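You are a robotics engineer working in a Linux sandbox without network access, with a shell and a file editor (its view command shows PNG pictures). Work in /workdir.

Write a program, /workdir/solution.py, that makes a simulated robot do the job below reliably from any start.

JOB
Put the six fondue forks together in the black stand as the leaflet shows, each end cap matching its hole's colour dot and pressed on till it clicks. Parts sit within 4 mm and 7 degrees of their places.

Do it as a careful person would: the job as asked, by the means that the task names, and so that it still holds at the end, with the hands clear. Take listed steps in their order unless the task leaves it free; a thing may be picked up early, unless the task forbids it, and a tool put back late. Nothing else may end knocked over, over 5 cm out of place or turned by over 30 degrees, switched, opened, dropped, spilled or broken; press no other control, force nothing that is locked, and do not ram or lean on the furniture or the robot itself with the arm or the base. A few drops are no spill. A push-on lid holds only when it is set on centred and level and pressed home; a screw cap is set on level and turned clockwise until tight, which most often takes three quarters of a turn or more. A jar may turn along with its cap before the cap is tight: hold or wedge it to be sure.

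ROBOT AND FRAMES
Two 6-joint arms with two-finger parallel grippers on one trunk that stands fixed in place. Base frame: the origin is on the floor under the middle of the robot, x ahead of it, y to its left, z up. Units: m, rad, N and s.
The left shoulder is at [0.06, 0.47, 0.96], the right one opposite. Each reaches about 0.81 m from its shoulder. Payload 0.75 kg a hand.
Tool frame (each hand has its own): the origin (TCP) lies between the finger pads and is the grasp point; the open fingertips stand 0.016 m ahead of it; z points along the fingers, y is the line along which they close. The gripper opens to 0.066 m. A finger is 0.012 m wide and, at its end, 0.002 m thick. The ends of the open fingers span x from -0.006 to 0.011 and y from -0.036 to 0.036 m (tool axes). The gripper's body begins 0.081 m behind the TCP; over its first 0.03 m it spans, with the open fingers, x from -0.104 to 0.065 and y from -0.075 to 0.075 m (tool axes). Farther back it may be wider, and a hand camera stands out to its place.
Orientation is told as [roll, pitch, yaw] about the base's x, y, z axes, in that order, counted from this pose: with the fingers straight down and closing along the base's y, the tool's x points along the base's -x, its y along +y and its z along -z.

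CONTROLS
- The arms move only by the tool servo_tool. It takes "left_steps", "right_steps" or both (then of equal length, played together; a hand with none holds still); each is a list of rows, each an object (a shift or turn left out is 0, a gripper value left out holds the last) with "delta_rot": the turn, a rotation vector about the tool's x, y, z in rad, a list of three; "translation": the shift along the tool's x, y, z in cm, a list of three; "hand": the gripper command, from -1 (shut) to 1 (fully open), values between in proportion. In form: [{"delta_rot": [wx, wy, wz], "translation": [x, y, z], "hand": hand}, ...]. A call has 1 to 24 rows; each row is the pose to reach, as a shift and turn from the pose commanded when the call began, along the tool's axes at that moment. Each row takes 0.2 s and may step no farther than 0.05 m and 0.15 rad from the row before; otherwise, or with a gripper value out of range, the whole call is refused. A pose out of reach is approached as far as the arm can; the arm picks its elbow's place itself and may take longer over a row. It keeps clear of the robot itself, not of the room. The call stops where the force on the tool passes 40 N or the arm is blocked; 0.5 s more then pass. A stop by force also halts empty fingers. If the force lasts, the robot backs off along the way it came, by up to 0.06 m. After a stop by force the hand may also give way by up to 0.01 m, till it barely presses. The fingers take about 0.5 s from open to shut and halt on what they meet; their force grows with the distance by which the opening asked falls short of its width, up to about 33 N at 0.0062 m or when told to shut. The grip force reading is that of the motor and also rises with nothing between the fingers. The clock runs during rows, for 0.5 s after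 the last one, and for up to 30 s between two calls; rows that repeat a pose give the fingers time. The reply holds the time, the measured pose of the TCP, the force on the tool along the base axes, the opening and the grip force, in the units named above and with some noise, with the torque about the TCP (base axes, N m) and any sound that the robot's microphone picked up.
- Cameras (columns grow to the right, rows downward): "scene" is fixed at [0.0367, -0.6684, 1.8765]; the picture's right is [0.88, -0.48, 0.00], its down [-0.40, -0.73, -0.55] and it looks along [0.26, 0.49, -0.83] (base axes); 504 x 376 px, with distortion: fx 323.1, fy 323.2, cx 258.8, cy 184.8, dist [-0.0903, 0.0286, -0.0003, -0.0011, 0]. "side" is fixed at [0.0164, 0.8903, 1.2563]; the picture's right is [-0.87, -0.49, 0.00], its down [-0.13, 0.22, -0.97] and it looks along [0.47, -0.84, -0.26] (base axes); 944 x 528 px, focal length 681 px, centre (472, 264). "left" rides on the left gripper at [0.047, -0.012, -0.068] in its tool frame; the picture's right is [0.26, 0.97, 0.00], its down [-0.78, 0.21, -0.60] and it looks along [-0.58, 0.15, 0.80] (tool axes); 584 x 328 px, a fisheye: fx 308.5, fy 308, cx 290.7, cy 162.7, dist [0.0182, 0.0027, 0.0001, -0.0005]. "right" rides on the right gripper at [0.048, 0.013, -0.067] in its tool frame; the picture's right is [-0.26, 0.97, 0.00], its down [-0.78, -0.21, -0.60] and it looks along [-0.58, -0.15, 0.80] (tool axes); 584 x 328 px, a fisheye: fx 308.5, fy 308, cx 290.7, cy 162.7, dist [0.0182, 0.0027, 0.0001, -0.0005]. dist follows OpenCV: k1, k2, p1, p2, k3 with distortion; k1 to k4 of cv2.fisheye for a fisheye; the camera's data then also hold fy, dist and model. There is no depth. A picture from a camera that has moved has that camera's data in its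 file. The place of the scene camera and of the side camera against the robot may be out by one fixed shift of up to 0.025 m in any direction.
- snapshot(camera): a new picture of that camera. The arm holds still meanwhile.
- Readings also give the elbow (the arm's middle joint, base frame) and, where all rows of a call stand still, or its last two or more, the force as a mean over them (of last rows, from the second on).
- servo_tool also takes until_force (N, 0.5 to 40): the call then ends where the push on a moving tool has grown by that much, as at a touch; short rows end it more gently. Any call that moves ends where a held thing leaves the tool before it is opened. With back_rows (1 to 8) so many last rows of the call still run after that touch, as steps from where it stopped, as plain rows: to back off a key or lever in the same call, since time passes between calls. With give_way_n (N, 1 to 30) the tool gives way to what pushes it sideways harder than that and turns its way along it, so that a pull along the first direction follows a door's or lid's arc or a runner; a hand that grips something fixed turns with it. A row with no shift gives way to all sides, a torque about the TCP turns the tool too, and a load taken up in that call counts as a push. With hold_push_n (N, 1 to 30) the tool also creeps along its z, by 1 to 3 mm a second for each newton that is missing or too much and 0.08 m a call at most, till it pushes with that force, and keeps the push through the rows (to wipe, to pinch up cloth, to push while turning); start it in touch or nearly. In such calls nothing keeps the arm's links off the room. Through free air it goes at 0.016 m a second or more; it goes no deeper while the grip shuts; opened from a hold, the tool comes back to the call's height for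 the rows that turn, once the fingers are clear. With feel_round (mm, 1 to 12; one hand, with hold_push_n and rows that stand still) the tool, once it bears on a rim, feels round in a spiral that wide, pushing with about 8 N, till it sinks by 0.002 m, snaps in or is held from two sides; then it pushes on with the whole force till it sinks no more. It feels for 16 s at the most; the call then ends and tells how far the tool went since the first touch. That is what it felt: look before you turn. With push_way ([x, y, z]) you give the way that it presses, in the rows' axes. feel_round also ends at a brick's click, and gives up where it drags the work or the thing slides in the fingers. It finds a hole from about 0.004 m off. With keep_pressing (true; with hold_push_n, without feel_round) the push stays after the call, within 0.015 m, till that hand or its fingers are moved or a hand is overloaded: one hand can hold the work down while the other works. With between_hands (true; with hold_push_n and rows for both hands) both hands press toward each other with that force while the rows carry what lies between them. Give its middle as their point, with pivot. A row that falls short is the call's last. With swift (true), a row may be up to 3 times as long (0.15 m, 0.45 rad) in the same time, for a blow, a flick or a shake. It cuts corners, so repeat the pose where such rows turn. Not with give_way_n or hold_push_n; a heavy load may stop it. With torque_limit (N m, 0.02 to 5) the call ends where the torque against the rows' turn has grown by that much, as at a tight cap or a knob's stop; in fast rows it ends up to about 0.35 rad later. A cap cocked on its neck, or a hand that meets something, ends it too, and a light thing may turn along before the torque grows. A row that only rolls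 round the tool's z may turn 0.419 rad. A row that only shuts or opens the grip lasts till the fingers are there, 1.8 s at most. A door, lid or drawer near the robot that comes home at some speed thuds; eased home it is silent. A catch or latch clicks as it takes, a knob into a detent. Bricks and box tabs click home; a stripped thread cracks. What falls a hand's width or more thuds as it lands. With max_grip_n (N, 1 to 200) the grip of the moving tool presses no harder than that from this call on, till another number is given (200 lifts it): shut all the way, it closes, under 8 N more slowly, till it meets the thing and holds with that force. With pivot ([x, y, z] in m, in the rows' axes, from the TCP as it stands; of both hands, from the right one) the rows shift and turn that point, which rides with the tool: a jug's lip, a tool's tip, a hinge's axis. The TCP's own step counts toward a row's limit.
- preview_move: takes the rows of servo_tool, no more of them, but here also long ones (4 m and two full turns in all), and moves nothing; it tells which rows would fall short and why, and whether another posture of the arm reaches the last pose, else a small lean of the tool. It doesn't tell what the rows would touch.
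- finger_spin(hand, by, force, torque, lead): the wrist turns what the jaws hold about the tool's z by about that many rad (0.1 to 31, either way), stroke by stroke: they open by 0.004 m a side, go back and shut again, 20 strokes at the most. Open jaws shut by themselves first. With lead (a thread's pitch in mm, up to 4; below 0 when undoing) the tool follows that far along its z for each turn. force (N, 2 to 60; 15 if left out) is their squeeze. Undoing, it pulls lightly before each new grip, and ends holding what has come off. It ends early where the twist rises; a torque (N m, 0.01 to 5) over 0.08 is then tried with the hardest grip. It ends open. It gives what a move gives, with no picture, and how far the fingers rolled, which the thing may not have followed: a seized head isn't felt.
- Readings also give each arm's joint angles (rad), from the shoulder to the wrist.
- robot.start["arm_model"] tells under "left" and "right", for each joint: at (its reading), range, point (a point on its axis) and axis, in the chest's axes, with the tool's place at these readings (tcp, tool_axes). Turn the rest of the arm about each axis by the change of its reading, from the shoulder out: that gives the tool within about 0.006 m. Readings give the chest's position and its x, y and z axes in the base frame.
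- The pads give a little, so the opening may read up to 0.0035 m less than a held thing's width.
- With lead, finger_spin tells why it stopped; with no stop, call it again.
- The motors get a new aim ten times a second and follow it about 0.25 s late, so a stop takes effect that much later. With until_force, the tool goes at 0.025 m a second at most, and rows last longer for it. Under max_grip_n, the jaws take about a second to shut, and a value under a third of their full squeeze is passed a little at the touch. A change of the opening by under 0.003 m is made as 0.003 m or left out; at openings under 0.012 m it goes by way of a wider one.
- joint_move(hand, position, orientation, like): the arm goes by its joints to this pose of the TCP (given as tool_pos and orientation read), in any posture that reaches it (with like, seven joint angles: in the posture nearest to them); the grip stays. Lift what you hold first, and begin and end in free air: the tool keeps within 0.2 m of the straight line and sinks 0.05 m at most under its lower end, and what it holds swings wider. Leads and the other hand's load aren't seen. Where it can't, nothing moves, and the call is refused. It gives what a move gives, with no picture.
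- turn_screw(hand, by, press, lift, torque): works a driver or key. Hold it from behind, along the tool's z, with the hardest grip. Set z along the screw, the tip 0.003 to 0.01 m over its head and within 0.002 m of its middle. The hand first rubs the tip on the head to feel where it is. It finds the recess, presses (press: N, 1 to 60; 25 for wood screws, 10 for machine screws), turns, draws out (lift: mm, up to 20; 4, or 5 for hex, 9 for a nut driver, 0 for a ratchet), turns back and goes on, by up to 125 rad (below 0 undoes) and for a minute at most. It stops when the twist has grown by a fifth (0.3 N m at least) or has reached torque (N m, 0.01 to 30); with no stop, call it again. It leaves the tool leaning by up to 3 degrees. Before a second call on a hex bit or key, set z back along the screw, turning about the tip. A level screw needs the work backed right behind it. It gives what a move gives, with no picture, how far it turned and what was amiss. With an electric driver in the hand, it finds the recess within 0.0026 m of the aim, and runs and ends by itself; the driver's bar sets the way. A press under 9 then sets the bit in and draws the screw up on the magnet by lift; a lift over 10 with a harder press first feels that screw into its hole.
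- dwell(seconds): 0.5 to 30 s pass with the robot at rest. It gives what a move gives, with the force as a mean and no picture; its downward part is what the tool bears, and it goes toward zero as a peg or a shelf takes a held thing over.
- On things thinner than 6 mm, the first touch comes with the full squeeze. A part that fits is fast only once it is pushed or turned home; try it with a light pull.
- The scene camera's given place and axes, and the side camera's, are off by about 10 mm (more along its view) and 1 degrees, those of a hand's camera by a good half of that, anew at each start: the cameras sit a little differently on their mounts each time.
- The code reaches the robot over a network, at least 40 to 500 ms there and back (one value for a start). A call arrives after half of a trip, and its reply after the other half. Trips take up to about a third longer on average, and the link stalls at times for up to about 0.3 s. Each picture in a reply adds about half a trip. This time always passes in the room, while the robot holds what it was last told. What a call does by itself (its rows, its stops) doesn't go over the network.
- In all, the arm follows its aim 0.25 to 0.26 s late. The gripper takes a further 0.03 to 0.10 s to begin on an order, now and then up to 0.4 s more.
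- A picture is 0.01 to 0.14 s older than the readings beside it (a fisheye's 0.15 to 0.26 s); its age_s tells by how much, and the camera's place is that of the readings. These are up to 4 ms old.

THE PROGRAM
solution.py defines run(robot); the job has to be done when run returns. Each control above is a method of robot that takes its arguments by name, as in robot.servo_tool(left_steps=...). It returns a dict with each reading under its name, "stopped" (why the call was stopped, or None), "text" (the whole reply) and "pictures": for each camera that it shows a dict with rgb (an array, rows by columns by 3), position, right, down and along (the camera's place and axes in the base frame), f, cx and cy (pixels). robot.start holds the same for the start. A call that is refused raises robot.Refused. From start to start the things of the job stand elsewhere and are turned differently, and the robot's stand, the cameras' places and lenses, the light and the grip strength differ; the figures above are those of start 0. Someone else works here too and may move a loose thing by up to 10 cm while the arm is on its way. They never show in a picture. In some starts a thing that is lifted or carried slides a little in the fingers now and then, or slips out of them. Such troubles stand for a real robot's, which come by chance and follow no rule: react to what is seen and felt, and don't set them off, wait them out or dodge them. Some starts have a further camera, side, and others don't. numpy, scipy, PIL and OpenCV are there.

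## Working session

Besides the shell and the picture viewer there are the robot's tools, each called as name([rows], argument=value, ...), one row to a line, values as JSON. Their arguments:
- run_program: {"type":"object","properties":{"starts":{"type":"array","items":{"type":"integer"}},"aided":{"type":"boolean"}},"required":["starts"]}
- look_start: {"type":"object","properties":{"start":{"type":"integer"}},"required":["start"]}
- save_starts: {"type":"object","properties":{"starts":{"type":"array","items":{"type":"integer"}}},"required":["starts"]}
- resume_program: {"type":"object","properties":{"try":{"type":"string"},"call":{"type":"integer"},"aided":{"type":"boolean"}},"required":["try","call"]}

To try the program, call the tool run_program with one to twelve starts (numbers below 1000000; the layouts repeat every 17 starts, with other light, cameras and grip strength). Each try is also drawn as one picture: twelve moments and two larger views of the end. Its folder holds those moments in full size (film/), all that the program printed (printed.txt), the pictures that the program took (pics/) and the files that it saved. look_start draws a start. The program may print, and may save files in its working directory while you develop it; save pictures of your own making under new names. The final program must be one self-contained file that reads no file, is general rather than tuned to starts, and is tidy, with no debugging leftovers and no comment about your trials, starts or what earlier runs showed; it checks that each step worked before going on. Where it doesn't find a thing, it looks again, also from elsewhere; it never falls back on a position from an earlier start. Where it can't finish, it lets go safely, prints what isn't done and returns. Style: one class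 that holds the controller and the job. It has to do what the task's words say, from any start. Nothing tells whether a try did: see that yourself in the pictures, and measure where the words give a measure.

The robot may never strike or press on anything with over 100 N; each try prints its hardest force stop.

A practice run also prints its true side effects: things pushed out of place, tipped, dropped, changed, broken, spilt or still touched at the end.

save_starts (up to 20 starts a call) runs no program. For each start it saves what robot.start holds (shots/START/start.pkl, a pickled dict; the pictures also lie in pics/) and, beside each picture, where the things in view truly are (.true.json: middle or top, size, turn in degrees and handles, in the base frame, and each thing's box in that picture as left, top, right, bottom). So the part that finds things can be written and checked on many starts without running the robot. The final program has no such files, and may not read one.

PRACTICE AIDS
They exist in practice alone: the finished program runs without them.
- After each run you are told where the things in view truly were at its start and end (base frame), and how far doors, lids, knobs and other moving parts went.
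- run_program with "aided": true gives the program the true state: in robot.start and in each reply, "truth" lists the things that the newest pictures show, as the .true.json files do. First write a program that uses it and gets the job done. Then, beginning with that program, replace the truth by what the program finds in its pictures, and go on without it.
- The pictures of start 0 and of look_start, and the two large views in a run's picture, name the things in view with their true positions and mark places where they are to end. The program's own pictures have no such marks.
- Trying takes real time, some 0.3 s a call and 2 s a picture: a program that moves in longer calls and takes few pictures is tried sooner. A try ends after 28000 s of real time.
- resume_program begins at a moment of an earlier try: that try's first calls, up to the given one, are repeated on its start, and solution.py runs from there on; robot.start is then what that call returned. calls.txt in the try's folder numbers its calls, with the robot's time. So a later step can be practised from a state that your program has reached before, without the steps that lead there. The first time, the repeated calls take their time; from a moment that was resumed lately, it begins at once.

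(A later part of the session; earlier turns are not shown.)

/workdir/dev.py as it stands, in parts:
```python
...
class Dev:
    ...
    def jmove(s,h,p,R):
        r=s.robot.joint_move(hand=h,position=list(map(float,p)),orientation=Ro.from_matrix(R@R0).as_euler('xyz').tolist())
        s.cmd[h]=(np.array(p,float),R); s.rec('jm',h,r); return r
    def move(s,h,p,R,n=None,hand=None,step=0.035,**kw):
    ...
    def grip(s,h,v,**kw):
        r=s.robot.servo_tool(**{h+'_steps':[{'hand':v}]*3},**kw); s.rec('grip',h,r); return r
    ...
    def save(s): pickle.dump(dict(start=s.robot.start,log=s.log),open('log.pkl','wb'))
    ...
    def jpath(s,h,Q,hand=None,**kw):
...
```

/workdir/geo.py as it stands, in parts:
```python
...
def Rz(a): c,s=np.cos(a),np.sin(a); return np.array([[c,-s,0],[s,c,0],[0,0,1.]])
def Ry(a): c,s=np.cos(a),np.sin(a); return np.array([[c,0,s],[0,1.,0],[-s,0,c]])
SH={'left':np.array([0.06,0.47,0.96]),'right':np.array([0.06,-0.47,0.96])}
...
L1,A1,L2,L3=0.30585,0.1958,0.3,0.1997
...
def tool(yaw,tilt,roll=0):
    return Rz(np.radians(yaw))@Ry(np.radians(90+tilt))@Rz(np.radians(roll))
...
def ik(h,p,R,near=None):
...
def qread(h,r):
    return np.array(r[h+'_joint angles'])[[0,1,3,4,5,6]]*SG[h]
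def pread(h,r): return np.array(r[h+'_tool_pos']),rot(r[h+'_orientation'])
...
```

```bash
cd /workdir; cat >> geo.py <<'E'
def jac(h,q,tip=0):
    A=Rz(q[0]); e=SH[h]+A@Ry(q[1]+A1)@[0,0,L1]; B=A@Ry(q[1]+q[2]); w=e+B[:,2]*L2; C=B@Rz(q[3]); R=C@Ry(q[4])@Rz(q[5]); p=w+R[:,2]*(L3+tip)
    ax=[A[:,2],A[:,1],A[:,1],B[:,2],C[:,1],R[:,2]]; o=[SH[h],SH[h],e,w,w,w]
    return np.array([np.r_[np.cross(a,p-b),a] for a,b in zip(ax,o)]).T
E
cat > solution.py <<'E'
import sys; sys.path.insert(0,'/workdir')
from dev import *
np.set_printoptions(precision=2,suppress=True,linewidth=190)
def run(robot):
    h='right'; d=Dev(robot); K=np.array([60,230,200,30,60,10.]); d.grip(h,-1); X=[]
    for p,R in (([.52,-.52,.96],tool(0,85)),([.55,-.50,.96],tool(-40,55)),([.52,-.55,.96],tool(25,60))):
        p=np.array(p); d.jmove(h,p+[0,0,.1],R); d.jmove(h,p,R)
        for i in range(20):
            p=p-[0,0,.004]; z=d.r[h+'_tool_pos'][2]; d.jpath(h,[ik(h,p,R)]*3)
            if i>7 and z-d.r[h+'_tool_pos'][2]<.001: break
        qc=ik(h,p,R); q=qread(h,d.r); J=jac(h,q,.016)[:3]; F0=np.zeros(3); p0=pread(h,d.r)[0]
        for F in ([0,0,4],[0,0,10],[0,0,16],[0,0,22],[5,0,22],[0,0,22],[-5,0,22],[0,0,22],[0,4,22],[0,0,22],[0,-4,22],[0,0,22],[0,0,10],[0,0,0]):
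            F=np.array(F,float); r=d.jpath(h,[qc-J.T@(F0+(F-F0)*min(1,t/4))/K for t in range(1,8)]); F0=F
            if r['stopped']: return
            q1=qread(h,r); X.append(np.r_[qc-J.T@F/K-q1,jac(h,q1).T@np.r_[r[h+'_mean force'],r[h+'_torque']]])
            print(F,np.array(r[h+'_mean force']),(pread(h,r)[0]-p0)*1000,((q1-q)*1000).round()) if len(X)%2==0 else 0
        d.move(h,p+[0,0,.1],R)
    X=np.array(X); print(' | '.join('%.0f %.2f r%.3f'%(*np.polyfit(X[:,j],X[:,6+j],1),np.corrcoef(X[:,j],X[:,6+j])[0,1]) for j in range(6))); np.save('X.npy',X)
    d.save()
E
```

```text
(no output)
```

run_program(starts=[1])

```text
start 1: the program ran to its end; ended at 135 s after 84 calls; force stops 0; side effects: none; picture: runs/009_start1/film.png
truly, at the start (base frame, m): fork stand middle [0.485, 0.093, 0.97], turned -97.0 degrees; fork stem middle [0.449, -0.153, 1.023], turned -114.0 degrees; fork handle middle [0.366, 0.203, 0.953], turned -91.0 degrees; fork stem middle [0.487, -0.169, 1.023], turned -114.0 degrees; fork handle middle [0.365, 0.161, 0.953], turned -91.0 degrees; fork stem middle [0.433, -0.189, 1.023], turned -114.0 degrees; fork handle middle [0.364, 0.119, 0.953], turned -91.0 degrees; fork stem middle [0.471, -0.206, 1.023], turned -114.0 degrees; fork handle middle [0.363, 0.077, 0.953], turned -91.0 degrees; fork stem middle [0.417, -0.226, 1.023], turned -114.0 degrees; fork handle middle [0.362, 0.035, 0.953], turned -91.0 degrees; fork stem middle [0.455, -0.243, 1.023], turned -114.0 degrees; fork handle middle [0.361, -0.007, 0.953], turned -91.0 degrees; end cap middle [0.317, 0.078, 0.92], turned -91.0 degrees; end cap middle [0.315, -0.006, 0.92], turned -91.0 degrees; end cap middle [0.319, 0.254, 0.908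], turned 29.0 degrees
truly, at the end (base frame, m): fork stand middle [0.485, 0.093, 0.97], turned -97.0 degrees; fork stem middle [0.449, -0.153, 1.023], turned -114.0 degrees; fork handle middle [0.366, 0.203, 0.953], turned -91.0 degrees; fork stem middle [0.487, -0.169, 1.023], turned -114.0 degrees; fork handle middle [0.365, 0.161, 0.953], turned -91.0 degrees; fork stem middle [0.433, -0.189, 1.023], turned -114.0 degrees; fork handle middle [0.364, 0.119, 0.953], turned -91.0 degrees; fork stem middle [0.471, -0.206, 1.023], turned -114.0 degrees; fork handle middle [0.363, 0.077, 0.953], turned -91.0 degrees; fork stem middle [0.417, -0.226, 1.023], turned -114.0 degrees; fork handle middle [0.362, 0.035, 0.953], turned -91.0 degrees; fork stem middle [0.455, -0.243, 1.023], turned -114.0 degrees; fork handle middle [0.361, -0.007, 0.953], turned -91.0 degrees; end cap middle [0.317, 0.078, 0.92], turned -91.0 degrees; end cap middle [0.315, -0.006, 0.92], turned -91.0 degrees; end cap middle [0.319, 0.254, 0.908], turned 29.0 degrees
[ 0.  0. 10.] [-0.62  0.5  18.4 ] [-0.1 -0.1 -0.1] [  0.  -5.  11.   0. -14.   0.]
[ 0.  0. 22.] [ 1.94  0.5  30.68] [ 0.3 -0.6 -0.5] [ -2.  -5.  11.   0. -16.   0.]
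[ 0.  0. 22.] [ 2.15  0.25 28.63] [ 0.3 -0.5 -0.4] [ -2.  -5.  11.   0. -16.  -2.]
[ 0.  0. 22.] [ 3.63  0.08 35.17] [ 0.4 -0.7 -0.6] [ -2.  -5.  11.   0. -16.  -2.]
[ 0.  0. 22.] [ 0.29  0.63 32.19] [ 0.3 -0.5 -0.5] [  0.  -5.  11.  -4. -16.  -2.]
[ 0.  0. 22.] [ 4.03 -0.01 31.6 ] [ 0.3 -0.6 -0.5] [ -4.  -5.  11.   3. -16.  -4.]
[0. 0. 0.] [-3.91  1.09  9.59] [-0.1 -0.1  0.1] [ -2.  -5.   9.   3. -12.  -4.]
[ 0.  0. 10.] [-1.3   0.11 20.32] [ 0.  -0.1 -0.2] [-3. -2.  5.  0. -8.  7.]
[ 0.  0. 22.] [ 2.59 -0.63 31.31] [ 0.3 -0.1 -0.6] [ -5.  -2.   5.   5. -12.   7.]
[ 0.  0. 22.] [ 1.15 -1.28 30.76] [ 0.3 -0.2 -0.6] [ -5.  -2.   4.  12. -10.   7.]
[ 0.  0. 22.] [-1.2  -0.99 32.94] [ 0.3 -0.3 -0.7] [ -7.  -2.   4.  18. -12.   4.]
[ 0.  0. 22.] [-0.39 -1.36 31.48] [ 0.3 -0.4 -0.7] [ -7.  -2.   4.  16. -10.   6.]
[ 0.  0. 22.] [ 2.14 -0.61 32.7 ] [ 0.5 -0.2 -0.6] [ -7.  -2.   4.  16. -10.   7.]
[0. 0. 0.] [-5.75  0.61 10.68] [0.1 0.  0. ] [-2. -2.  4.  2. -3.  4.]
[ 0.  0. 10.] [-2.22 -0.16 20.46] [-0.1  0.  -0.3] [ 2. -2.  5. -2. -8. -4.]
[ 0.  0. 22.] [ 2.06  1.45 29.66] [ 0.  -0.1 -0.6] [  4.  -2.   5.  -7. -10.  -4.]
[ 0.  0. 22.] [ 2.99  1.31 28.46] [-0.1  0.  -0.6] [  4.  -2.   5. -13. -10.  -4.]
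[ 0.  0. 22.] [ 2.27  0.2  31.14] [ 0.1  0.  -0.7] [  6.  -2.   5. -14. -10.  -4.]
[ 0.  0. 22.] [ 2.84  0.22 33.32] [ 0.1  0.  -0.7] [  6.  -2.   5. -16. -12.  -2.]
[ 0.  0. 22.] [ 2.74  0.76 29.76] [ 0.   0.1 -0.6] [  6.  -2.   5. -14. -10.  -7.]
[0. 0. 0.] [-3.62  0.55  8.79] [-0.2  0.3  0.1] [ 2. -3.  7. -2. -8. -5.]
-82 0.02 r-0.975 | -226 -4.00 r-0.973 | -253 -1.57 r-0.972 | -61 0.07 r-0.988 | -89 -0.18 r-0.969 | -16 -0.01 r-0.614
```

```bash
cd /workdir; head -5 runs/009_start1/printed.txt
```

```text
[ 0.  0. 10.] [-0.62  0.5  18.4 ] [-0.1 -0.1 -0.1] [  0.  -5.  11.   0. -14.   0.]
[ 0.  0. 22.] [ 1.94  0.5  30.68] [ 0.3 -0.6 -0.5] [ -2.  -5.  11.   0. -16.   0.]
[ 0.  0. 22.] [ 2.15  0.25 28.63] [ 0.3 -0.5 -0.4] [ -2.  -5.  11.   0. -16.  -2.]
[ 0.  0. 22.] [ 3.63  0.08 35.17] [ 0.4 -0.7 -0.6] [ -2.  -5.  11.   0. -16.  -2.]
[ 0.  0. 22.] [ 0.29  0.63 32.19] [ 0.3 -0.5 -0.5] [  0.  -5.  11.  -4. -16.  -2.]
```

View /workdir/start0/pics/000_side.png

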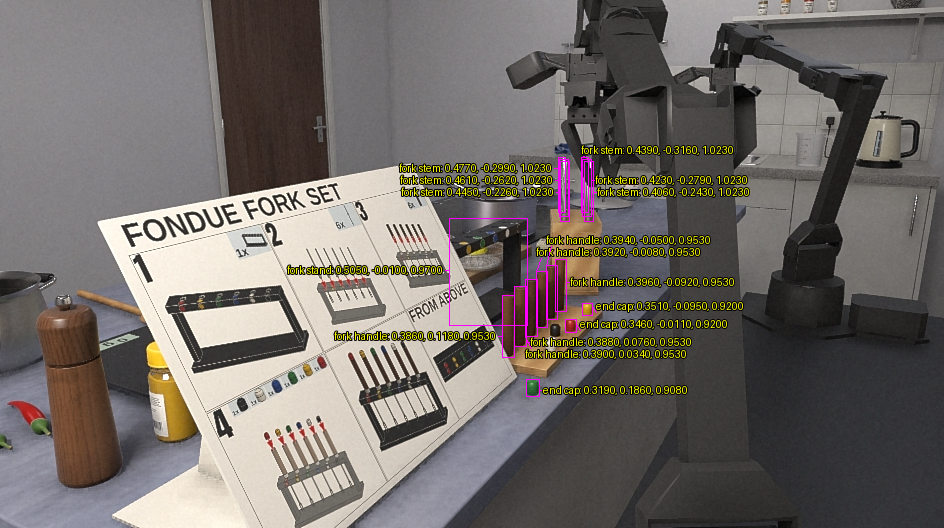

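```bash
cd /workdir; ls; ls runs; cat geo.py; cat dev.py; cat fit0.py
```

```text
G.pkl
G1.0.pkl
G1.6.pkl
__pycache__
dev.py
fit0.py
geo.py
mont.py
pics
runs
shots
solution.py
start0
t1.py
t2.py
t3.py
t4.py
t5.py
t6.py
t7.py
t8.py
t9.py
t_list.py
v
002_start0
003_start0
003_start17
003_start9
004_start3
004_start9
005_start1
005_start12
005_start5
006_start1
007_start1
008_start1
009_start1
import numpy as np, cv2, pickle
from scipy.spatial.transform import Rotation as Ro
from scipy.optimize import least_squares
R0=np.diag([-1.,1,-1])
def rot(o): return Ro.from_euler('xyz',o).as_matrix()@R0
def rv(w): return Ro.from_rotvec(w).as_matrix()
def lg(R): return Ro.from_matrix(R).as_rotvec()
def campose(pic):
    R=np.array([pic['right'],pic['down'],pic['along']]).T
    u,s,vt=np.linalg.svd(R); return np.array(pic['position'],float),u@vt
def proj(pic,P,p=None,R=None):
    if p is None: p,R=campose(pic)
    X=(np.asarray(P,float)-p)@R
    fy=pic.get('fy',pic['f'])
    if pic.get('model')=='fisheye':
        r=np.hypot(X[...,0],X[...,1])+1e-12; t=np.arctan2(r,X[...,2]); k=pic['dist']
        d=t*(1+k[0]*t**2+k[1]*t**4+k[2]*t**6+k[3]*t**8)/r
        return np.stack([pic['cx']+pic['f']*d*X[...,0],pic['cy']+fy*d*X[...,1]],-1)
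    x,y=X[...,0]/X[...,2],X[...,1]/X[...,2]
    if 'dist' in pic:
        k1,k2,p1,p2,k3=pic['dist']; r2=x*x+y*y; g=1+k1*r2+k2*r2**2+k3*r2**3
        x,y=x*g+2*p1*x*y+p2*(r2+2*x*x),y*g+p1*(r2+2*y*y)+2*p2*x*y
    return np.stack([pic['cx']+pic['f']*x,pic['cy']+fy*y],-1)
def corners(t):
    s=np.array(t['size'])/2
    C=np.array([[a,b,c] for a in(-1,1) for b in(-1,1) for c in(-1,1)])*s
    return C@rv([0,0,np.radians(t['yaw'])]).T+t['centre']
def Rz(a): c,s=np.cos(a),np.sin(a); return np.array([[c,-s,0],[s,c,0],[0,0,1.]])
def Ry(a): c,s=np.cos(a),np.sin(a); return np.array([[c,0,s],[0,1.,0],[-s,0,c]])
SH={'left':np.array([0.06,0.47,0.96]),'right':np.array([0.06,-0.47,0.96])}
SG={'left':np.array([-1,1,1,-1,1,-1]),'right':np.ones(6)}
L1,A1,L2,L3=0.30585,0.1958,0.3,0.1997
LIM=np.array([[-3.054,3.054],[-1.815,1.2217],[0.035,3.106],[-3.054,3.054],[-1.8326,2.199],[-3.054,3.054]])
def tool(yaw,tilt,roll=0):
    return Rz(np.radians(yaw))@Ry(np.radians(90+tilt))@Rz(np.radians(roll))
def fk(h,q):
    A=Rz(q[0]); e=SH[h]+A@Ry(q[1]+A1)@[0,0,L1]; B=A@Ry(q[1]+q[2]); w=e+B[:,2]*L2
    R=B@Rz(q[3])@Ry(q[4])@Rz(q[5]); return w+R[:,2]*L3,R
def ik(h,p,R,near=None):
    w=np.array(p)-R[:,2]*L3-SH[h]; d=np.linalg.norm(w)
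    if d>L1+L2-1e-4: return None
    q0=np.arctan2(w[1],w[0]); b=np.arccos((d*d-L1*L1-L2*L2)/(2*L1*L2))
    a=np.arctan2(np.hypot(w[0],w[1]),w[2])-np.arctan2(L2*np.sin(b),L1+L2*np.cos(b))
    M=(Rz(q0)@Ry(a+b)).T@R
    q4=np.arccos(np.clip(M[2,2],-1,1)); q3=np.arctan2(M[1,2],M[0,2]); q5=np.arctan2(M[2,1],-M[2,0])
    wrap=lambda x:(x+np.pi)%(2*np.pi)-np.pi
    c=[np.array([q0,a-A1,b+A1,q3,q4,q5]),np.array([q0,a-A1,b+A1,wrap(q3+np.pi),-q4,wrap(q5+np.pi)])]
    if near is None: return c[0]
    return min(c,key=lambda q:np.abs(q-near).sum())
def qread(h,r):
    return np.array(r[h+'_joint angles'])[[0,1,3,4,5,6]]*SG[h]
def pread(h,r): return np.array(r[h+'_tool_pos']),rot(r[h+'_orientation'])
CAMP={'left':np.array([0.047,-0.012,-0.068]),'right':np.array([0.048,0.013,-0.067])}
CAMZ={'left':np.array([-0.58,0.15,0.80]),'right':np.array([-0.58,-0.15,0.80])}
def jac(h,q,tip=0):
    A=Rz(q[0]); e=SH[h]+A@Ry(q[1]+A1)@[0,0,L1]; B=A@Ry(q[1]+q[2]); w=e+B[:,2]*L2; C=B@Rz(q[3]); R=C@Ry(q[4])@Rz(q[5]); p=w+R[:,2]*(L3+tip)
    ax=[A[:,2],A[:,1],A[:,1],B[:,2],C[:,1],R[:,2]]; o=[SH[h],SH[h],e,w,w,w]
    return np.array([np.r_[np.cross(a,p-b),a] for a,b in zip(ax,o)]).T
from geo import *
import time
class Dev:
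    def __init__(s,robot):
        s.robot=robot; s.r=robot.start; s.log=[]; s.cmd={h:pread(h,s.r) for h in SH}
    def rec(s,kind,h,r,**k):
        s.log.append(dict(kind=kind,h=h,r=r,cmd=dict(s.cmd),**k))
        if 'time_s' in r: s.r=r
    def jmove(s,h,p,R):
        r=s.robot.joint_move(hand=h,position=list(map(float,p)),orientation=Ro.from_matrix(R@R0).as_euler('xyz').tolist())
        s.cmd[h]=(np.array(p,float),R); s.rec('jm',h,r); return r
    def move(s,h,p,R,n=None,hand=None,step=0.035,**kw):
        p=np.array(p,float); p0,Ra=s.cmd[h]; d=Ra.T@(p-p0); w=lg(Ra.T@R)
        n=n or int(max(1,np.ceil(np.linalg.norm(d)/step),np.ceil(np.linalg.norm(w)/0.12)))
        rows=[{'translation':(d*100*(i+1)/n).tolist(),'delta_rot':(w*(i+1)/n).tolist()} for i in range(n)]
        if hand is not None:
            for x in rows: x['hand']=hand
        r=s.robot.servo_tool(**{h+'_steps':rows},**kw); s.cmd[h]=(p,R); s.rec('mv',h,r)
        if r['stopped']: print('STOP',r['stopped'])
        return r
    def grip(s,h,v,**kw):
        r=s.robot.servo_tool(**{h+'_steps':[{'hand':v}]*3},**kw); s.rec('grip',h,r); return r
    def snap(s,c):
        r=s.robot.snapshot(camera=c); s.rec('snap',c,r,read=s.r); return r['pictures'][c]
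    def save(s): pickle.dump(dict(start=s.robot.start,log=s.log),open('log.pkl','wb'))
    def dwell(s,t):
        r=s.robot.dwell(seconds=t); s.rec('dwell',None,r); return r
    def jpath(s,h,Q,hand=None,**kw):
        p0,Ra=s.cmd[h]; rows=[]
        for q in Q:
            p,R=fk(h,q); rows.append({'translation':(Ra.T@(p-p0)*100).tolist(),'delta_rot':lg(Ra.T@R).tolist()})
            if hand is not None: rows[-1]['hand']=hand
        r=s.robot.servo_tool(**{h+'_steps':rows},**kw); s.cmd[h]=(p,R); s.rec('jp',h,r,qc=np.array(Q[-1]))
        if r['stopped']: print('STOP',r['stopped'])
        return r
from geo import *
from scipy.ndimage import map_coordinates as mc
import glob
def load(run):
    D=pickle.load(open(run+'/log.pkl','rb')); V=[]
    for e in D['log']:
        if e['kind']=='snap':
            pic=e['r']['pictures'][e['h']]; p,R=campose(pic)
            V.append(dict(h=e['h'],pic=pic,p=p,R=R,read=e['read'],cmd=e['cmd']))
    return D,V
def fingermask(V,h):
    I=np.array([v['pic']['rgb'].astype(np.float32).max(2) for v in V if v['h']==h])
    m=(np.percentile(I,75,axis=0)<np.percentile(I,75)*0.55)
    return cv2.dilate(m.astype(np.uint8),np.ones((7,7),np.uint8))>0
def box(c,s,yaw): return ('box',np.array(c,float),np.array(s,float)/2,Rz(yaw))
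def cyl(a,b,r): return ('cyl',np.array(a,float),np.array(b,float),r)
def ring(c,n,r): return ('ring',np.array(c,float),np.array(n,float),r)
def circ(c,n,r,k=16):
    a=np.cross(n,[0.3,0.5,0.81]); a/=np.linalg.norm(a); b=np.cross(n,a); t=np.arange(k)*2*np.pi/k
    return c+r*(np.outer(np.cos(t),a)+np.outer(np.sin(t),b)),np.outer(-np.sin(t),a)+np.outer(np.cos(t),b)
def contours(M,cam):
    P=[];T=[]
    for m in M:
        if m[0]=='box':
            _,c,s,R=m
            for ax in range(3):
                o=[i for i in range(3) if i!=ax]; t=np.linspace(-.92,.92,12)
                for a in(-1,1):
                    for b in(-1,1):
                        L=np.zeros((12,3)); L[:,ax]=t; L[:,o[0]]=a; L[:,o[1]]=b
                        P.append((L*s)@R.T+c); T.append(np.tile(R[:,ax],(12,1)))
        elif m[0]=='cyl':
            _,a,b,r=m; u=(b-a)/np.linalg.norm(b-a); v=cam-a; v-=u*(v@u); d=np.linalg.norm(v); v/=d; w=np.cross(u,v)
            k=8 if np.linalg.norm(b-a)>0.03 else 3
            for sg in(-1,1):
                P.append(a+np.outer(np.linspace(.1,.9,k),b-a)+r*(v*r/d+sg*w*np.sqrt(1-(r/d)**2))); T.append(np.tile(u,(k,1)))
        else:
            p,t=circ(*m[1:]); P.append(p); T.append(t)
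    return np.vstack(P),np.vstack(T)
def hidden(M,cam,P):
    D=cam-P; L=np.linalg.norm(D,axis=1); D=D/L[:,None]; O=P+D*0.0012; H=np.zeros(len(P),bool)
    for m in M:
        if m[0]=='box':
            _,c,s,R=m; o=(O-c)@R; d=D@R+1e-12; s=s-0.0001
            t1=(-s-o)/d; t2=(s-o)/d; lo=np.minimum(t1,t2).max(1); hi=np.maximum(t1,t2).min(1)
            H|=(hi>np.maximum(lo,0))&(lo<L)
        elif m[0]=='cyl':
            _,a,b,r=m; l=np.linalg.norm(b-a); u=(b-a)/l; o=O-a; oz=o@u; dz=D@u+1e-12; op=o-np.outer(oz,u); dp=D-np.outer(dz,u)
            A=(dp*dp).sum(1); B=(op*dp).sum(1); C=(op*op).sum(1)-(r*0.95)**2; q=B*B-A*C; sq=np.sqrt(np.maximum(q,0))
            lo=np.maximum((-B-sq)/A,np.minimum(-oz/dz,(l-oz)/dz)); hi=np.minimum((-B+sq)/A,np.maximum(-oz/dz,(l-oz)/dz))
            H|=(q>0)&(hi>np.maximum(lo,0))&(lo<L)
    return H
def prep(v):
    if 'gx' not in v:
        I=np.sqrt(v['pic']['rgb'].astype(np.float32)+4)*16; I=cv2.GaussianBlur(I,(0,0),0.6)
        v['gx']=cv2.Sobel(I,cv2.CV_32F,1,0)/8; v['gy']=cv2.Sobel(I,cv2.CV_32F,0,1)/8
def samp(I,U):
    sh=U.shape[:-1]; U=U.reshape(-1,sh[-1],2).astype(np.float32)
    return cv2.remap(I,U[...,0],U[...,1],cv2.INTER_LINEAR).reshape(sh+I.shape[2:])
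def vis(v,M,mask,p=None,R=None):
    p=v['p'] if p is None else p; R=v['R'] if R is None else R
    P,T=contours(M,p); u=proj(v['pic'],P,p,R); t=proj(v['pic'],P+T*1e-4,p,R)-u
    n=np.stack([-t[:,1],t[:,0]],1); n/=np.linalg.norm(n,axis=1)[:,None]+1e-12
    ok=(u[:,0]>3)&(u[:,0]<580)&(u[:,1]>3)&(u[:,1]<324)&~hidden(M,p,P)
    if mask is not None: ok[ok]&=~mask[u[ok,1].round().astype(int),u[ok,0].round().astype(int)]
    return P,u,n,ok
def search(v,u,n,w):
    prep(v); s=np.arange(-w,w+.01,.25); U=u[:,None]+n[:,None]*s[None,:,None]
    g=np.linalg.norm(samp(v['gx'],U)*n[:,0,None,None]+samp(v['gy'],U)*n[:,1,None,None],axis=2)
    pk=np.zeros_like(g); pk[:,1:-1]=g[:,1:-1]*((g[:,1:-1]>=g[:,2:])&(g[:,1:-1]>g[:,:-2]))
    i=(np.minimum(pk,25)*np.exp(-.5*(s/(w*.6))**2)).argmax(1); gi=pk[np.arange(len(u)),i]
    W=np.exp(-.5*((s[None]-s[i][:,None])/.8)**2)*g**3
    return (W*s).sum(1)/(W.sum(1)+1e-9),gi
def coarse(v,M,mask,rng=40):
    prep(v); best=(-1,)
    for roll in np.radians([-4,-2,0,2,4]):
      for dz in(-.012,0,.012):
        R=v['R']@Rz(roll); p=v['p']+R[:,2]*dz
        P,u,n,ok=vis(v,M,None,p,R); u=u[ok].round().astype(int); n=n[ok]
        if 'G' not in v:
            v['G']=[np.pad(cv2.GaussianBlur(np.minimum(np.linalg.norm(v['gx']*np.cos(a)+v['gy']*np.sin(a),axis=2),20)-np.minimum(np.linalg.norm(-v['gx']*np.sin(a)+v['gy']*np.cos(a),axis=2),20)*.7,(0,0),1.3)*~mask,rng) for a in np.arange(8)*np.pi/8]
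        k=(np.arctan2(n[:,1],n[:,0])/(np.pi/8)).round().astype(int)%8; S=np.zeros((2*rng+1,2*rng+1))
        for (x,y),kk in zip(u,k): S+=v['G'][kk][y:y+2*rng+1,x:x+2*rng+1]
        j,i=np.unravel_index(S.argmax(),S.shape)
        if S.max()>best[0]: best=(S.max(),p,R@rv([(j-rng)/308,-(i-rng)/308,0]))
    v['p'],v['R']=best[1:]; v.pop('G')
def refine(v,M,mask,ws=(6,4,3,2,2)):
    for w in ws:
        P,u,n,ok=vis(v,M,mask); P,u,n=P[ok],u[ok],n[ok]
        if len(P)<20: return 0,9
        s,g=search(v,u,n,w); k=g>4; tg=(u+n*s[:,None])[k]; P=P[k]; n=n[k]
        f=lambda x:np.r_[((proj(v['pic'],P,v['p']+x[:3],rv(x[3:])@v['R'])-tg)*n).sum(1),x[:3]/0.01]
        r=least_squares(f,np.zeros(6),loss='cauchy',f_scale=w/5,x_scale=[.001]*3+[.003]*3); v['p']=v['p']+r.x[:3]; v['R']=rv(r.x[3:])@v['R']
    return (np.abs(r.fun)<.7).sum(),(np.abs(r.fun)<.7).sum()/ok.sum()
def draw(v,M,mask=None,sc=3):
    im=cv2.resize(v['pic']['rgb'],None,fx=sc,fy=sc,interpolation=cv2.INTER_CUBIC); P,u,n,ok=vis(v,M,mask)
    for a in u[ok]: cv2.circle(im,tuple(((a+.5)*sc-.5).round().astype(int).tolist()),1,(255,0,255),-1)
    return im
def save(f,im): cv2.imwrite(f,im[...,::-1])
G=dict(bw=.28,bd=.07,bh=.008,tw=.272,td=.044,th=.016,px=.13,pw=.012,pd=.03,pitch=.042,dt=.013,dr=.006,fr=.0065,fz=.008,hr=.005,
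       H=.082,R=.0075,cs=.0037, boardw=.26,boardd=.09,boardo=.023,boardx=0., rw=.14,rd=.075,rh=.14,rt=.016,rb=.008,rs=.01,ch=.01,cr=.0075,tr=.002,tz=1.133)
def model(T,G,parts='shbr'):
    M=[]; g=lambda n:[t for t in T if t['name']==n]
    if 's' in parts:
        t=g('fork stand')[0]; y=np.radians(t['yaw'])+G.get('sa',0)*5; A=Rz(y); c=np.array([*t['centre'][:2],0.9])+[G.get('sx',0),G.get('sy',0),0]; W=lambda *a:c+A@a
        M+=[box(W(0,0,G['bh']/2),[G['bw'],G['bd'],G['bh']],y),box(W(0,0,.14-G['th']/2),[G['tw'],G['td'],G['th']],y)]
        M+=[box(W(s*G['px'],0,(G['bh']+.14-G['th'])/2),[G['pw'],G['pd'],.14-G['th']-G['bh']],y) for s in(-1,1)]
        for i in range(6):
            x=(i-2.5)*G['pitch']; M+=[ring(W(x,-G['dt'],.1402),[0,0,1.],G['dr']),ring(W(x,-G['td']/2-.0002,.14-G['fz']),A[:,1],G['fr']),ring(W(x,0,.14),[0,0,1.],G['hr'])]
    Hs=np.array([t['centre'] for t in g('fork handle')]); m=Hs.mean(0); d=np.polyfit(np.arange(6)-2.5,Hs,1)[0]; d/=np.linalg.norm(d); Hs=m+np.outer(np.arange(6)-2.5,d)*.042
    if 'h' in parts:
        for p in Hs:
            a=[*p[:2],.912]; b=[*p[:2],.912+G['H']]; M+=[cyl(a,b,G['R']),ring(b,[0,0,1.],G['R']),ring(a,[0,0,1.],G['R'])]
    if 'b' in parts:
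        y=np.arctan2(d[1],d[0]); M+=[box(np.r_[m[:2],.906]+Rz(y)@[G['boardx'],-G['boardo'],0],[G['boardw'],G['boardd'],.012],y)]
    if 'r' in parts:
        S=np.array([t['centre'] for t in g('fork stem')]); c=np.r_[S.mean(0)[:2],.9]+[G.get('rx',0),G.get('ry',0),0]; d=(S[4]+S[5]-S[0]-S[1]); y=np.arctan2(d[1],d[0])+G.get('ra',0)*5; A=Rz(y); W=lambda *a:c+A@a
        M+=[box(W(0,0,G['rb']/2),[G['rw'],G['rd'],G['rb']],y),box(W(0,0,G['rh']-G['rt']/2),[G['rw'],G['rd'],G['rt']],y)]
        M+=[box(W(s*(G['rw']-G['rs'])/2,0,G['rh']/2),[G['rs'],G['rd'],G['rh']],y) for s in(-1,1)]
        for a in(-.04,0,.04):
            for b in(-.021,.021):
                z=G['rh']+G['ch']; M+=[cyl(W(a,b,G['rh']),W(a,b,z),G['cr']),ring(W(a,b,z),[0,0,1.],G['cr']),cyl(W(a,b,z),W(a,b,G['tz']-.9),G['tr'])]
    return M

def joint(V,T,G,mk,keys,w,parts='shbr'):
    from scipy.sparse import lil_matrix
    nk=len(keys); M=model(T,G,parts); Ms=[model(T,{**G,k:G.get(k,0)+1e-5},parts) for k in keys]
    H=np.eye(nk)/0.01**2; b=np.zeros(nk); st=[]
    for v in V:
        P,u,n,ok=vis(v,M,mk[v['h']]); s,g=search(v,u[ok],n[ok],w); n=n[ok]; u=u[ok]
        Jg=np.array([((proj(v['pic'],contours(m,v['p'])[0][ok],v['p'],v['R'])-u)*n).sum(1)/1e-5 for m in Ms]).T
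        Jc=np.array([((proj(v['pic'],P[ok],v['p']+x[:3],rv(x[3:])@v['R'])-u)*n).sum(1)/1e-5 for x in np.eye(6)*1e-5]).T
        W=(g>4)/(1+(s/(w/4))**2); A=Jc.T@(Jc*W[:,None])+np.eye(6); B=Jc.T@(Jg*W[:,None]); c=Jc.T@(W*s); Ai=np.linalg.inv(A)
        H+=Jg.T@(Jg*W[:,None])-B.T@Ai@B; b+=Jg.T@(W*s)-B.T@Ai@c; st.append((Ai,B,c))
    x=np.linalg.solve(H,b)
    for k,d in zip(keys,x): G[k]=G.get(k,0)+d
    for v,(Ai,B,c) in zip(V,st):
        d=Ai@(c-B@x); v['p']=v['p']+d[:3]; v['R']=rv(d[3:])@v['R']
```

```bash
cd /workdir; cat t2.py; cat t3.py; cat mont.py; cat solution.py; ls shots/0 shots/0/pics; cat shots/0/pics/*scene*.true.json | head -c 5000
```

```text
import os; os.environ['OMP_NUM_THREADS']='1'; os.environ['OPENBLAS_NUM_THREADS']='1'
from fit0 import *
import sys
G=pickle.load(open('G.pkl','rb'))
for run in sys.argv[1:]:
    D,V=load(run); T=D['start']['truth']; mk={h:fingermask(V,h) for h in SH}
    M=model(T,G,'shb')
    for v in V:
        coarse(v,M,mk[v['h']]); v['q']=refine(v,M,mk[v['h']])
    for w in (3,2,2): joint(V,T,G,mk,['sx','sy','sa','boardo','boardx'],w,'shb')
    M=model(T,G,'shb')
    for v in V: v['q']=refine(v,M,mk[v['h']],(2,)); v.pop('gx'); v.pop('gy')
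    print([round(v['q'][1],2).item() for v in V])
    pickle.dump((T,V),open(run+'/V.pkl','wb'))
from geo import *
np.set_printoptions(precision=2,suppress=True,linewidth=190)
for run in ('9','3'):
    T,V=pickle.load(open(f'runs/004_start{run}/V.pkl','rb'))
    for h in SH:
        A=[v for v in V if v['h']==h]
        # nominal mount
        ms=[]
        for v in A:
            p,R=pread(h,v['read']); cp,cR=campose(v['pic']); ms.append(np.r_[R.T@(cp-p),lg(R.T@cR)])
        ms=np.array(ms); m=np.median(ms,0); print(run,h,'mount',m[:3]*1000,'spread',ms.std(0)*1000)
        prev=None
        for v in A:
            cp,cR=campose(v['pic']); R=cR@rv(m[3:]).T; p=cp-R@m[:3]; v['qq']=ik(h,p,R,qread(h,v['read'])); v['qc']=ik(h,*v['cmd'][h],v['qq'])
            v['dq']=v['qq']-prev if prev is not None else np.zeros(6); prev=v['qq']
        W=[v for v in A if v['q'][1]>0.55]
        # error in joint space
        def err(v,x):
            R=v['R']@(rv(x[3:6])@rv(m[3:])).T; p=v['p']-R@(m[:3]+x[:3]); q=ik(h,p,R,v['qq'])
            return p,R,q
        def res(x,mode):
            out=[]
            for v in W:
                q=v['qq']+x[6:12]
                if mode==1: q=q+x[12:18]*np.tanh(v['dq']/0.02)
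                if mode==2: q=q+x[12:18]*v['dq']
                if mode==3: q=q+x[12:18]*np.sin(v['qq']*2)+x[18:24]*np.cos(v['qq']*2)
                p1,R1=fk(h,q); out.append(np.r_[(v['p']-p1-R1@(m[:3]+x[:3]))*1000,np.degrees(lg(v['R']@(R1@rv(x[3:6])@rv(m[3:])).T))*3])
            return np.r_[np.ravel(out),x*np.r_[[100]*3,[50]*3,[10]*18]]
        for mode in range(4):
            r=least_squares(res,np.zeros(24),args=(mode,),loss='soft_l1'); e=r.fun[:-24].reshape(-1,6)/[1,1,1,3,3,3]
            print('  ',mode,'res',np.median(np.abs(e),0)*1.48,'dq',np.degrees(r.x[6:12]),'extra',np.degrees(r.x[12:18]))
        Q=np.array([v['qc']-v['qq'] for v in A]); S=np.array([np.sign(v['dq']) for v in A])
        print('   cmd-read (mrad): bias',1000*np.array([(np.median(Q[S[:,j]>0,j])+np.median(Q[S[:,j]<0,j]))/2 for j in range(6)]),'friction',1000*np.array([(np.median(Q[S[:,j]>0,j])-np.median(Q[S[:,j]<0,j]))/2 for j in range(6)]),'std',1000*Q.std(0))
import sys
from PIL import Image,ImageDraw
def mont(files,out,cols=2,scale=1.5,crop=None):
    ims=[Image.open(f).convert('RGB') for f in files]
    if crop: ims=[i.crop(crop) for i in ims]
    w,h=int(ims[0].size[0]*scale),int(ims[0].size[1]*scale)
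    W=Image.new('RGB',(w*cols,h*((len(ims)+cols-1)//cols)))
    for i,(f,im) in enumerate(zip(files,ims)):
        im=im.resize((w,h),Image.LANCZOS); ImageDraw.Draw(im).text((4,4),'/'.join(f.split('/')[-3::2]),fill=(255,0,255))
        W.paste(im,(w*(i%cols),h*(i//cols)))
    W.save(out)
if __name__=='__main__':
    mont(sys.argv[4:],sys.argv[1],int(sys.argv[2]),float(sys.argv[3]))
import sys; sys.path.insert(0,'/workdir')
from dev import *
np.set_printoptions(precision=2,suppress=True,linewidth=190)
def run(robot):
    h='right'; d=Dev(robot); K=np.array([60,230,200,30,60,10.]); d.grip(h,-1); X=[]
    for p,R in (([.52,-.52,.96],tool(0,85)),([.55,-.50,.96],tool(-40,55)),([.52,-.55,.96],tool(25,60))):
        p=np.array(p); d.jmove(h,p+[0,0,.1],R); d.jmove(h,p,R)
        for i in range(20):
            p=p-[0,0,.004]; z=d.r[h+'_tool_pos'][2]; d.jpath(h,[ik(h,p,R)]*3)
            if i>7 and z-d.r[h+'_tool_pos'][2]<.001: break
        qc=ik(h,p,R); q=qread(h,d.r); J=jac(h,q,.016)[:3]; F0=np.zeros(3); p0=pread(h,d.r)[0]
        for F in ([0,0,4],[0,0,10],[0,0,16],[0,0,22],[5,0,22],[0,0,22],[-5,0,22],[0,0,22],[0,4,22],[0,0,22],[0,-4,22],[0,0,22],[0,0,10],[0,0,0]):
            F=np.array(F,float); r=d.jpath(h,[qc-J.T@(F0+(F-F0)*min(1,t/4))/K for t in range(1,8)]); F0=F
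            if r['stopped']: return
            q1=qread(h,r); X.append(np.r_[qc-J.T@F/K-q1,jac(h,q1).T@np.r_[r[h+'_mean force'],r[h+'_torque']]])
            print(F,np.array(r[h+'_mean force']),(pread(h,r)[0]-p0)*1000,((q1-q)*1000).round()) if len(X)%2==0 else 0
        d.move(h,p+[0,0,.1],R)
    X=np.array(X); print(' | '.join('%.0f %.2f r%.3f'%(*np.polyfit(X[:,j],X[:,6+j],1),np.corrcoef(X[:,j],X[:,6+j])[0,1]) for j in range(6))); np.save('X.npy',X)
    d.save()
shots/0:
pics
start.pkl

shots/0/pics:
000_left.json
000_left.png
000_left.true.json
000_right.json
000_right.png
000_right.true.json
000_scene.json
000_scene.png
000_scene.true.json
000_side.json
000_side.png
000_side.true.json
{"time_s": 0.0, "things": [{"name": "fork stand", "centre": [0.505, -0.01, 0.97], "size": [0.28, 0.07, 0.14], "yaw": -90.0, "tilt": 0, "foot_top_z": [0.9, 1.04], "box": [261, 107, 313, 183]}, {"name": "fork stem", "centre": [0.406, -0.243, 1.023], "size": [0.015, 0.015, 0.22], "yaw": -66.0, "tilt": 0, "foot_top_z": [0.913, 1.133], "box": [295, 173, 303, 211]}, {"name": "fork handle", "centre": [0.386, 0.118, 0.953], "size": [0.015, 0.015, 0.082], "yaw": -87.0, "tilt": 0, "foot_top_z": [0.912, 0.994], "box": [241, 128, 247, 145]}, {"name": "fork stem", "centre": [0.445, -0.226, 1.023], "size": [0.015, 0.015, 0.22], "yaw": -66.0, "tilt": 0, "foot_top_z": [0.913, 1.133], "box": [304, 164, 311, 185]}, {"name": "fork handle", "centre": [0.388, 0.076, 0.953], "size": [0.015, 0.015, 0.082], "yaw": -87.0, "tilt": 0, "foot_top_z": [0.912, 0.994], "box": [247, 135, 252, 152]}, {"name": "fork stem", "centre": [0.423, -0.279, 1.023], "size": [0.015, 0.015, 0.22], "yaw": -66.0, "tilt": 0, "foot_top_z": [0.913, 1.133], "box": [305, 180, 315, 217]}, {"name": "fork handle", "centre": [0.39, 0.034, 0.953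], "size": [0.015, 0.015, 0.082], "yaw": -87.0, "tilt": 0, "foot_top_z": [0.912, 0.994], "box": [253, 142, 257, 159]}, {"name": "fork stem", "centre": [0.461, -0.262, 1.023], "size": [0.015, 0.015, 0.22], "yaw": -66.0, "tilt": 0, "foot_top_z": [0.913, 1.133], "box": [315, 170, 322, 192]}, {"name": "fork handle", "centre": [0.392, -0.008, 0.953], "size": [0.015, 0.015, 0.082], "yaw": -87.0, "tilt": 0, "foot_top_z": [0.912, 0.994], "box": [259, 150, 262, 166]}, {"name": "fork stem", "centre": [0.439, -0.316, 1.023], "size": [0.015, 0.015, 0.22], "yaw": -66.0, "tilt": 0, "foot_top_z": [0.913, 1.133], "box": [314, 187, 327, 221]}, {"name": "fork handle", "centre": [0.394, -0.05, 0.953], "size": [0.015, 0.015, 0.082], "yaw": -87.0, "tilt": 0, "foot_top_z": [0.912, 0.994], "box": [264, 157, 268, 173]}, {"name": "fork stem", "centre": [0.477, -0.299, 1.023], "size": [0.015, 0.015, 0.22], "yaw": -66.0, "tilt": 0, "foot_top_z": [0.913, 1.133], "box": [325, 177, 333, 198]}, {"name": "fork handle", "centre": [0.396, -0.092, 0.953], "size": [0.015, 0.015, 0.082], "yaw": -87.0, "tilt": 0, "foot_top_z": [0.912, 0.994], "box": [270, 165, 275, 181]}, {"name": "end cap", "centre": [0.346, -0.011, 0.92], "size": [0.015, 0.015, 0.016], "yaw": -87.0, "tilt": 0, "foot_top_z": [0.912, 0.928]}, {"name": "end cap", "centre": [0.351, -0.095, 0.92], "size": [0.015, 0.015, 0.016], "yaw": -87.0, "tilt": 0, "foot_top_z": [0.912, 0.928]}, {"name": "end cap", "centre": [0.319, 0.186, 0.908], "size": [0.015, 0.015, 0.016], "yaw": -13.0, "tilt": 0, "foot_top_z": [0.9, 0.916]}]}
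```

View /workdir/start0/pics/000_side.png

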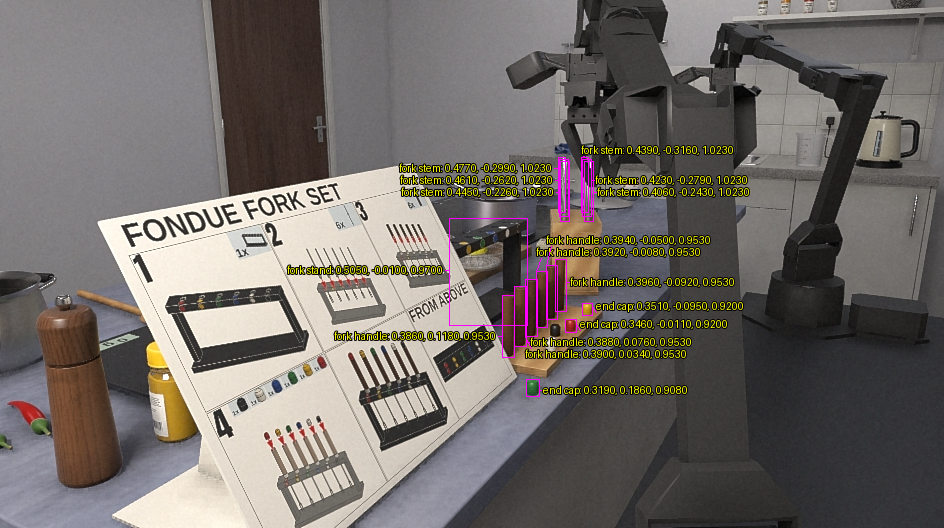

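View /workdir/start0/pics/000_scene.png

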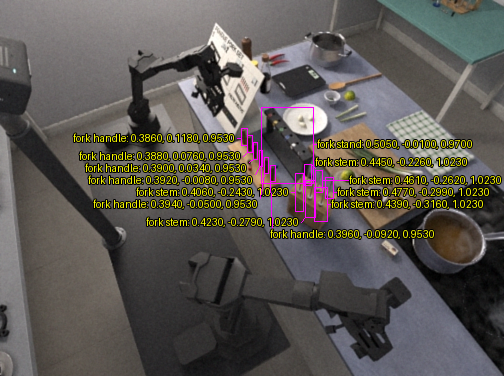

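```bash
cd /workdir; ls runs/004_start9/pics | grep png | head -50 | tr '\n' ' '; python3 mont.py v/a.png 3 1.0 $(ls runs/004_start9/pics/*.png | sed -n '4p;7p;10p;14p;18p;22p;26p;30p;34p;38p;42p;46p')
```

```text
000_left.png 000_right.png 000_scene.png 000_side.png 006_left.png 010_left.png 013_left.png 017_left.png 021_left.png 024_left.png 028_left.png 031_left.png 035_left.png 039_left.png 042_left.png 046_left.png 050_left.png 053_left.png 057_left.png 060_left.png 064_left.png 068_left.png 071_left.png 075_left.png 078_left.png 082_left.png 087_right.png 091_right.png 094_right.png 098_right.png 102_right.png 105_right.png 109_right.png 113_right.png 116_right.png 120_right.png 123_right.png 127_right.png 130_right.png 134_right.png 137_right.png 140_right.png 144_right.png 147_right.png 151_right.png 154_right.png 158_right.png 161_right.png 268_left.png 269_right.png 
```

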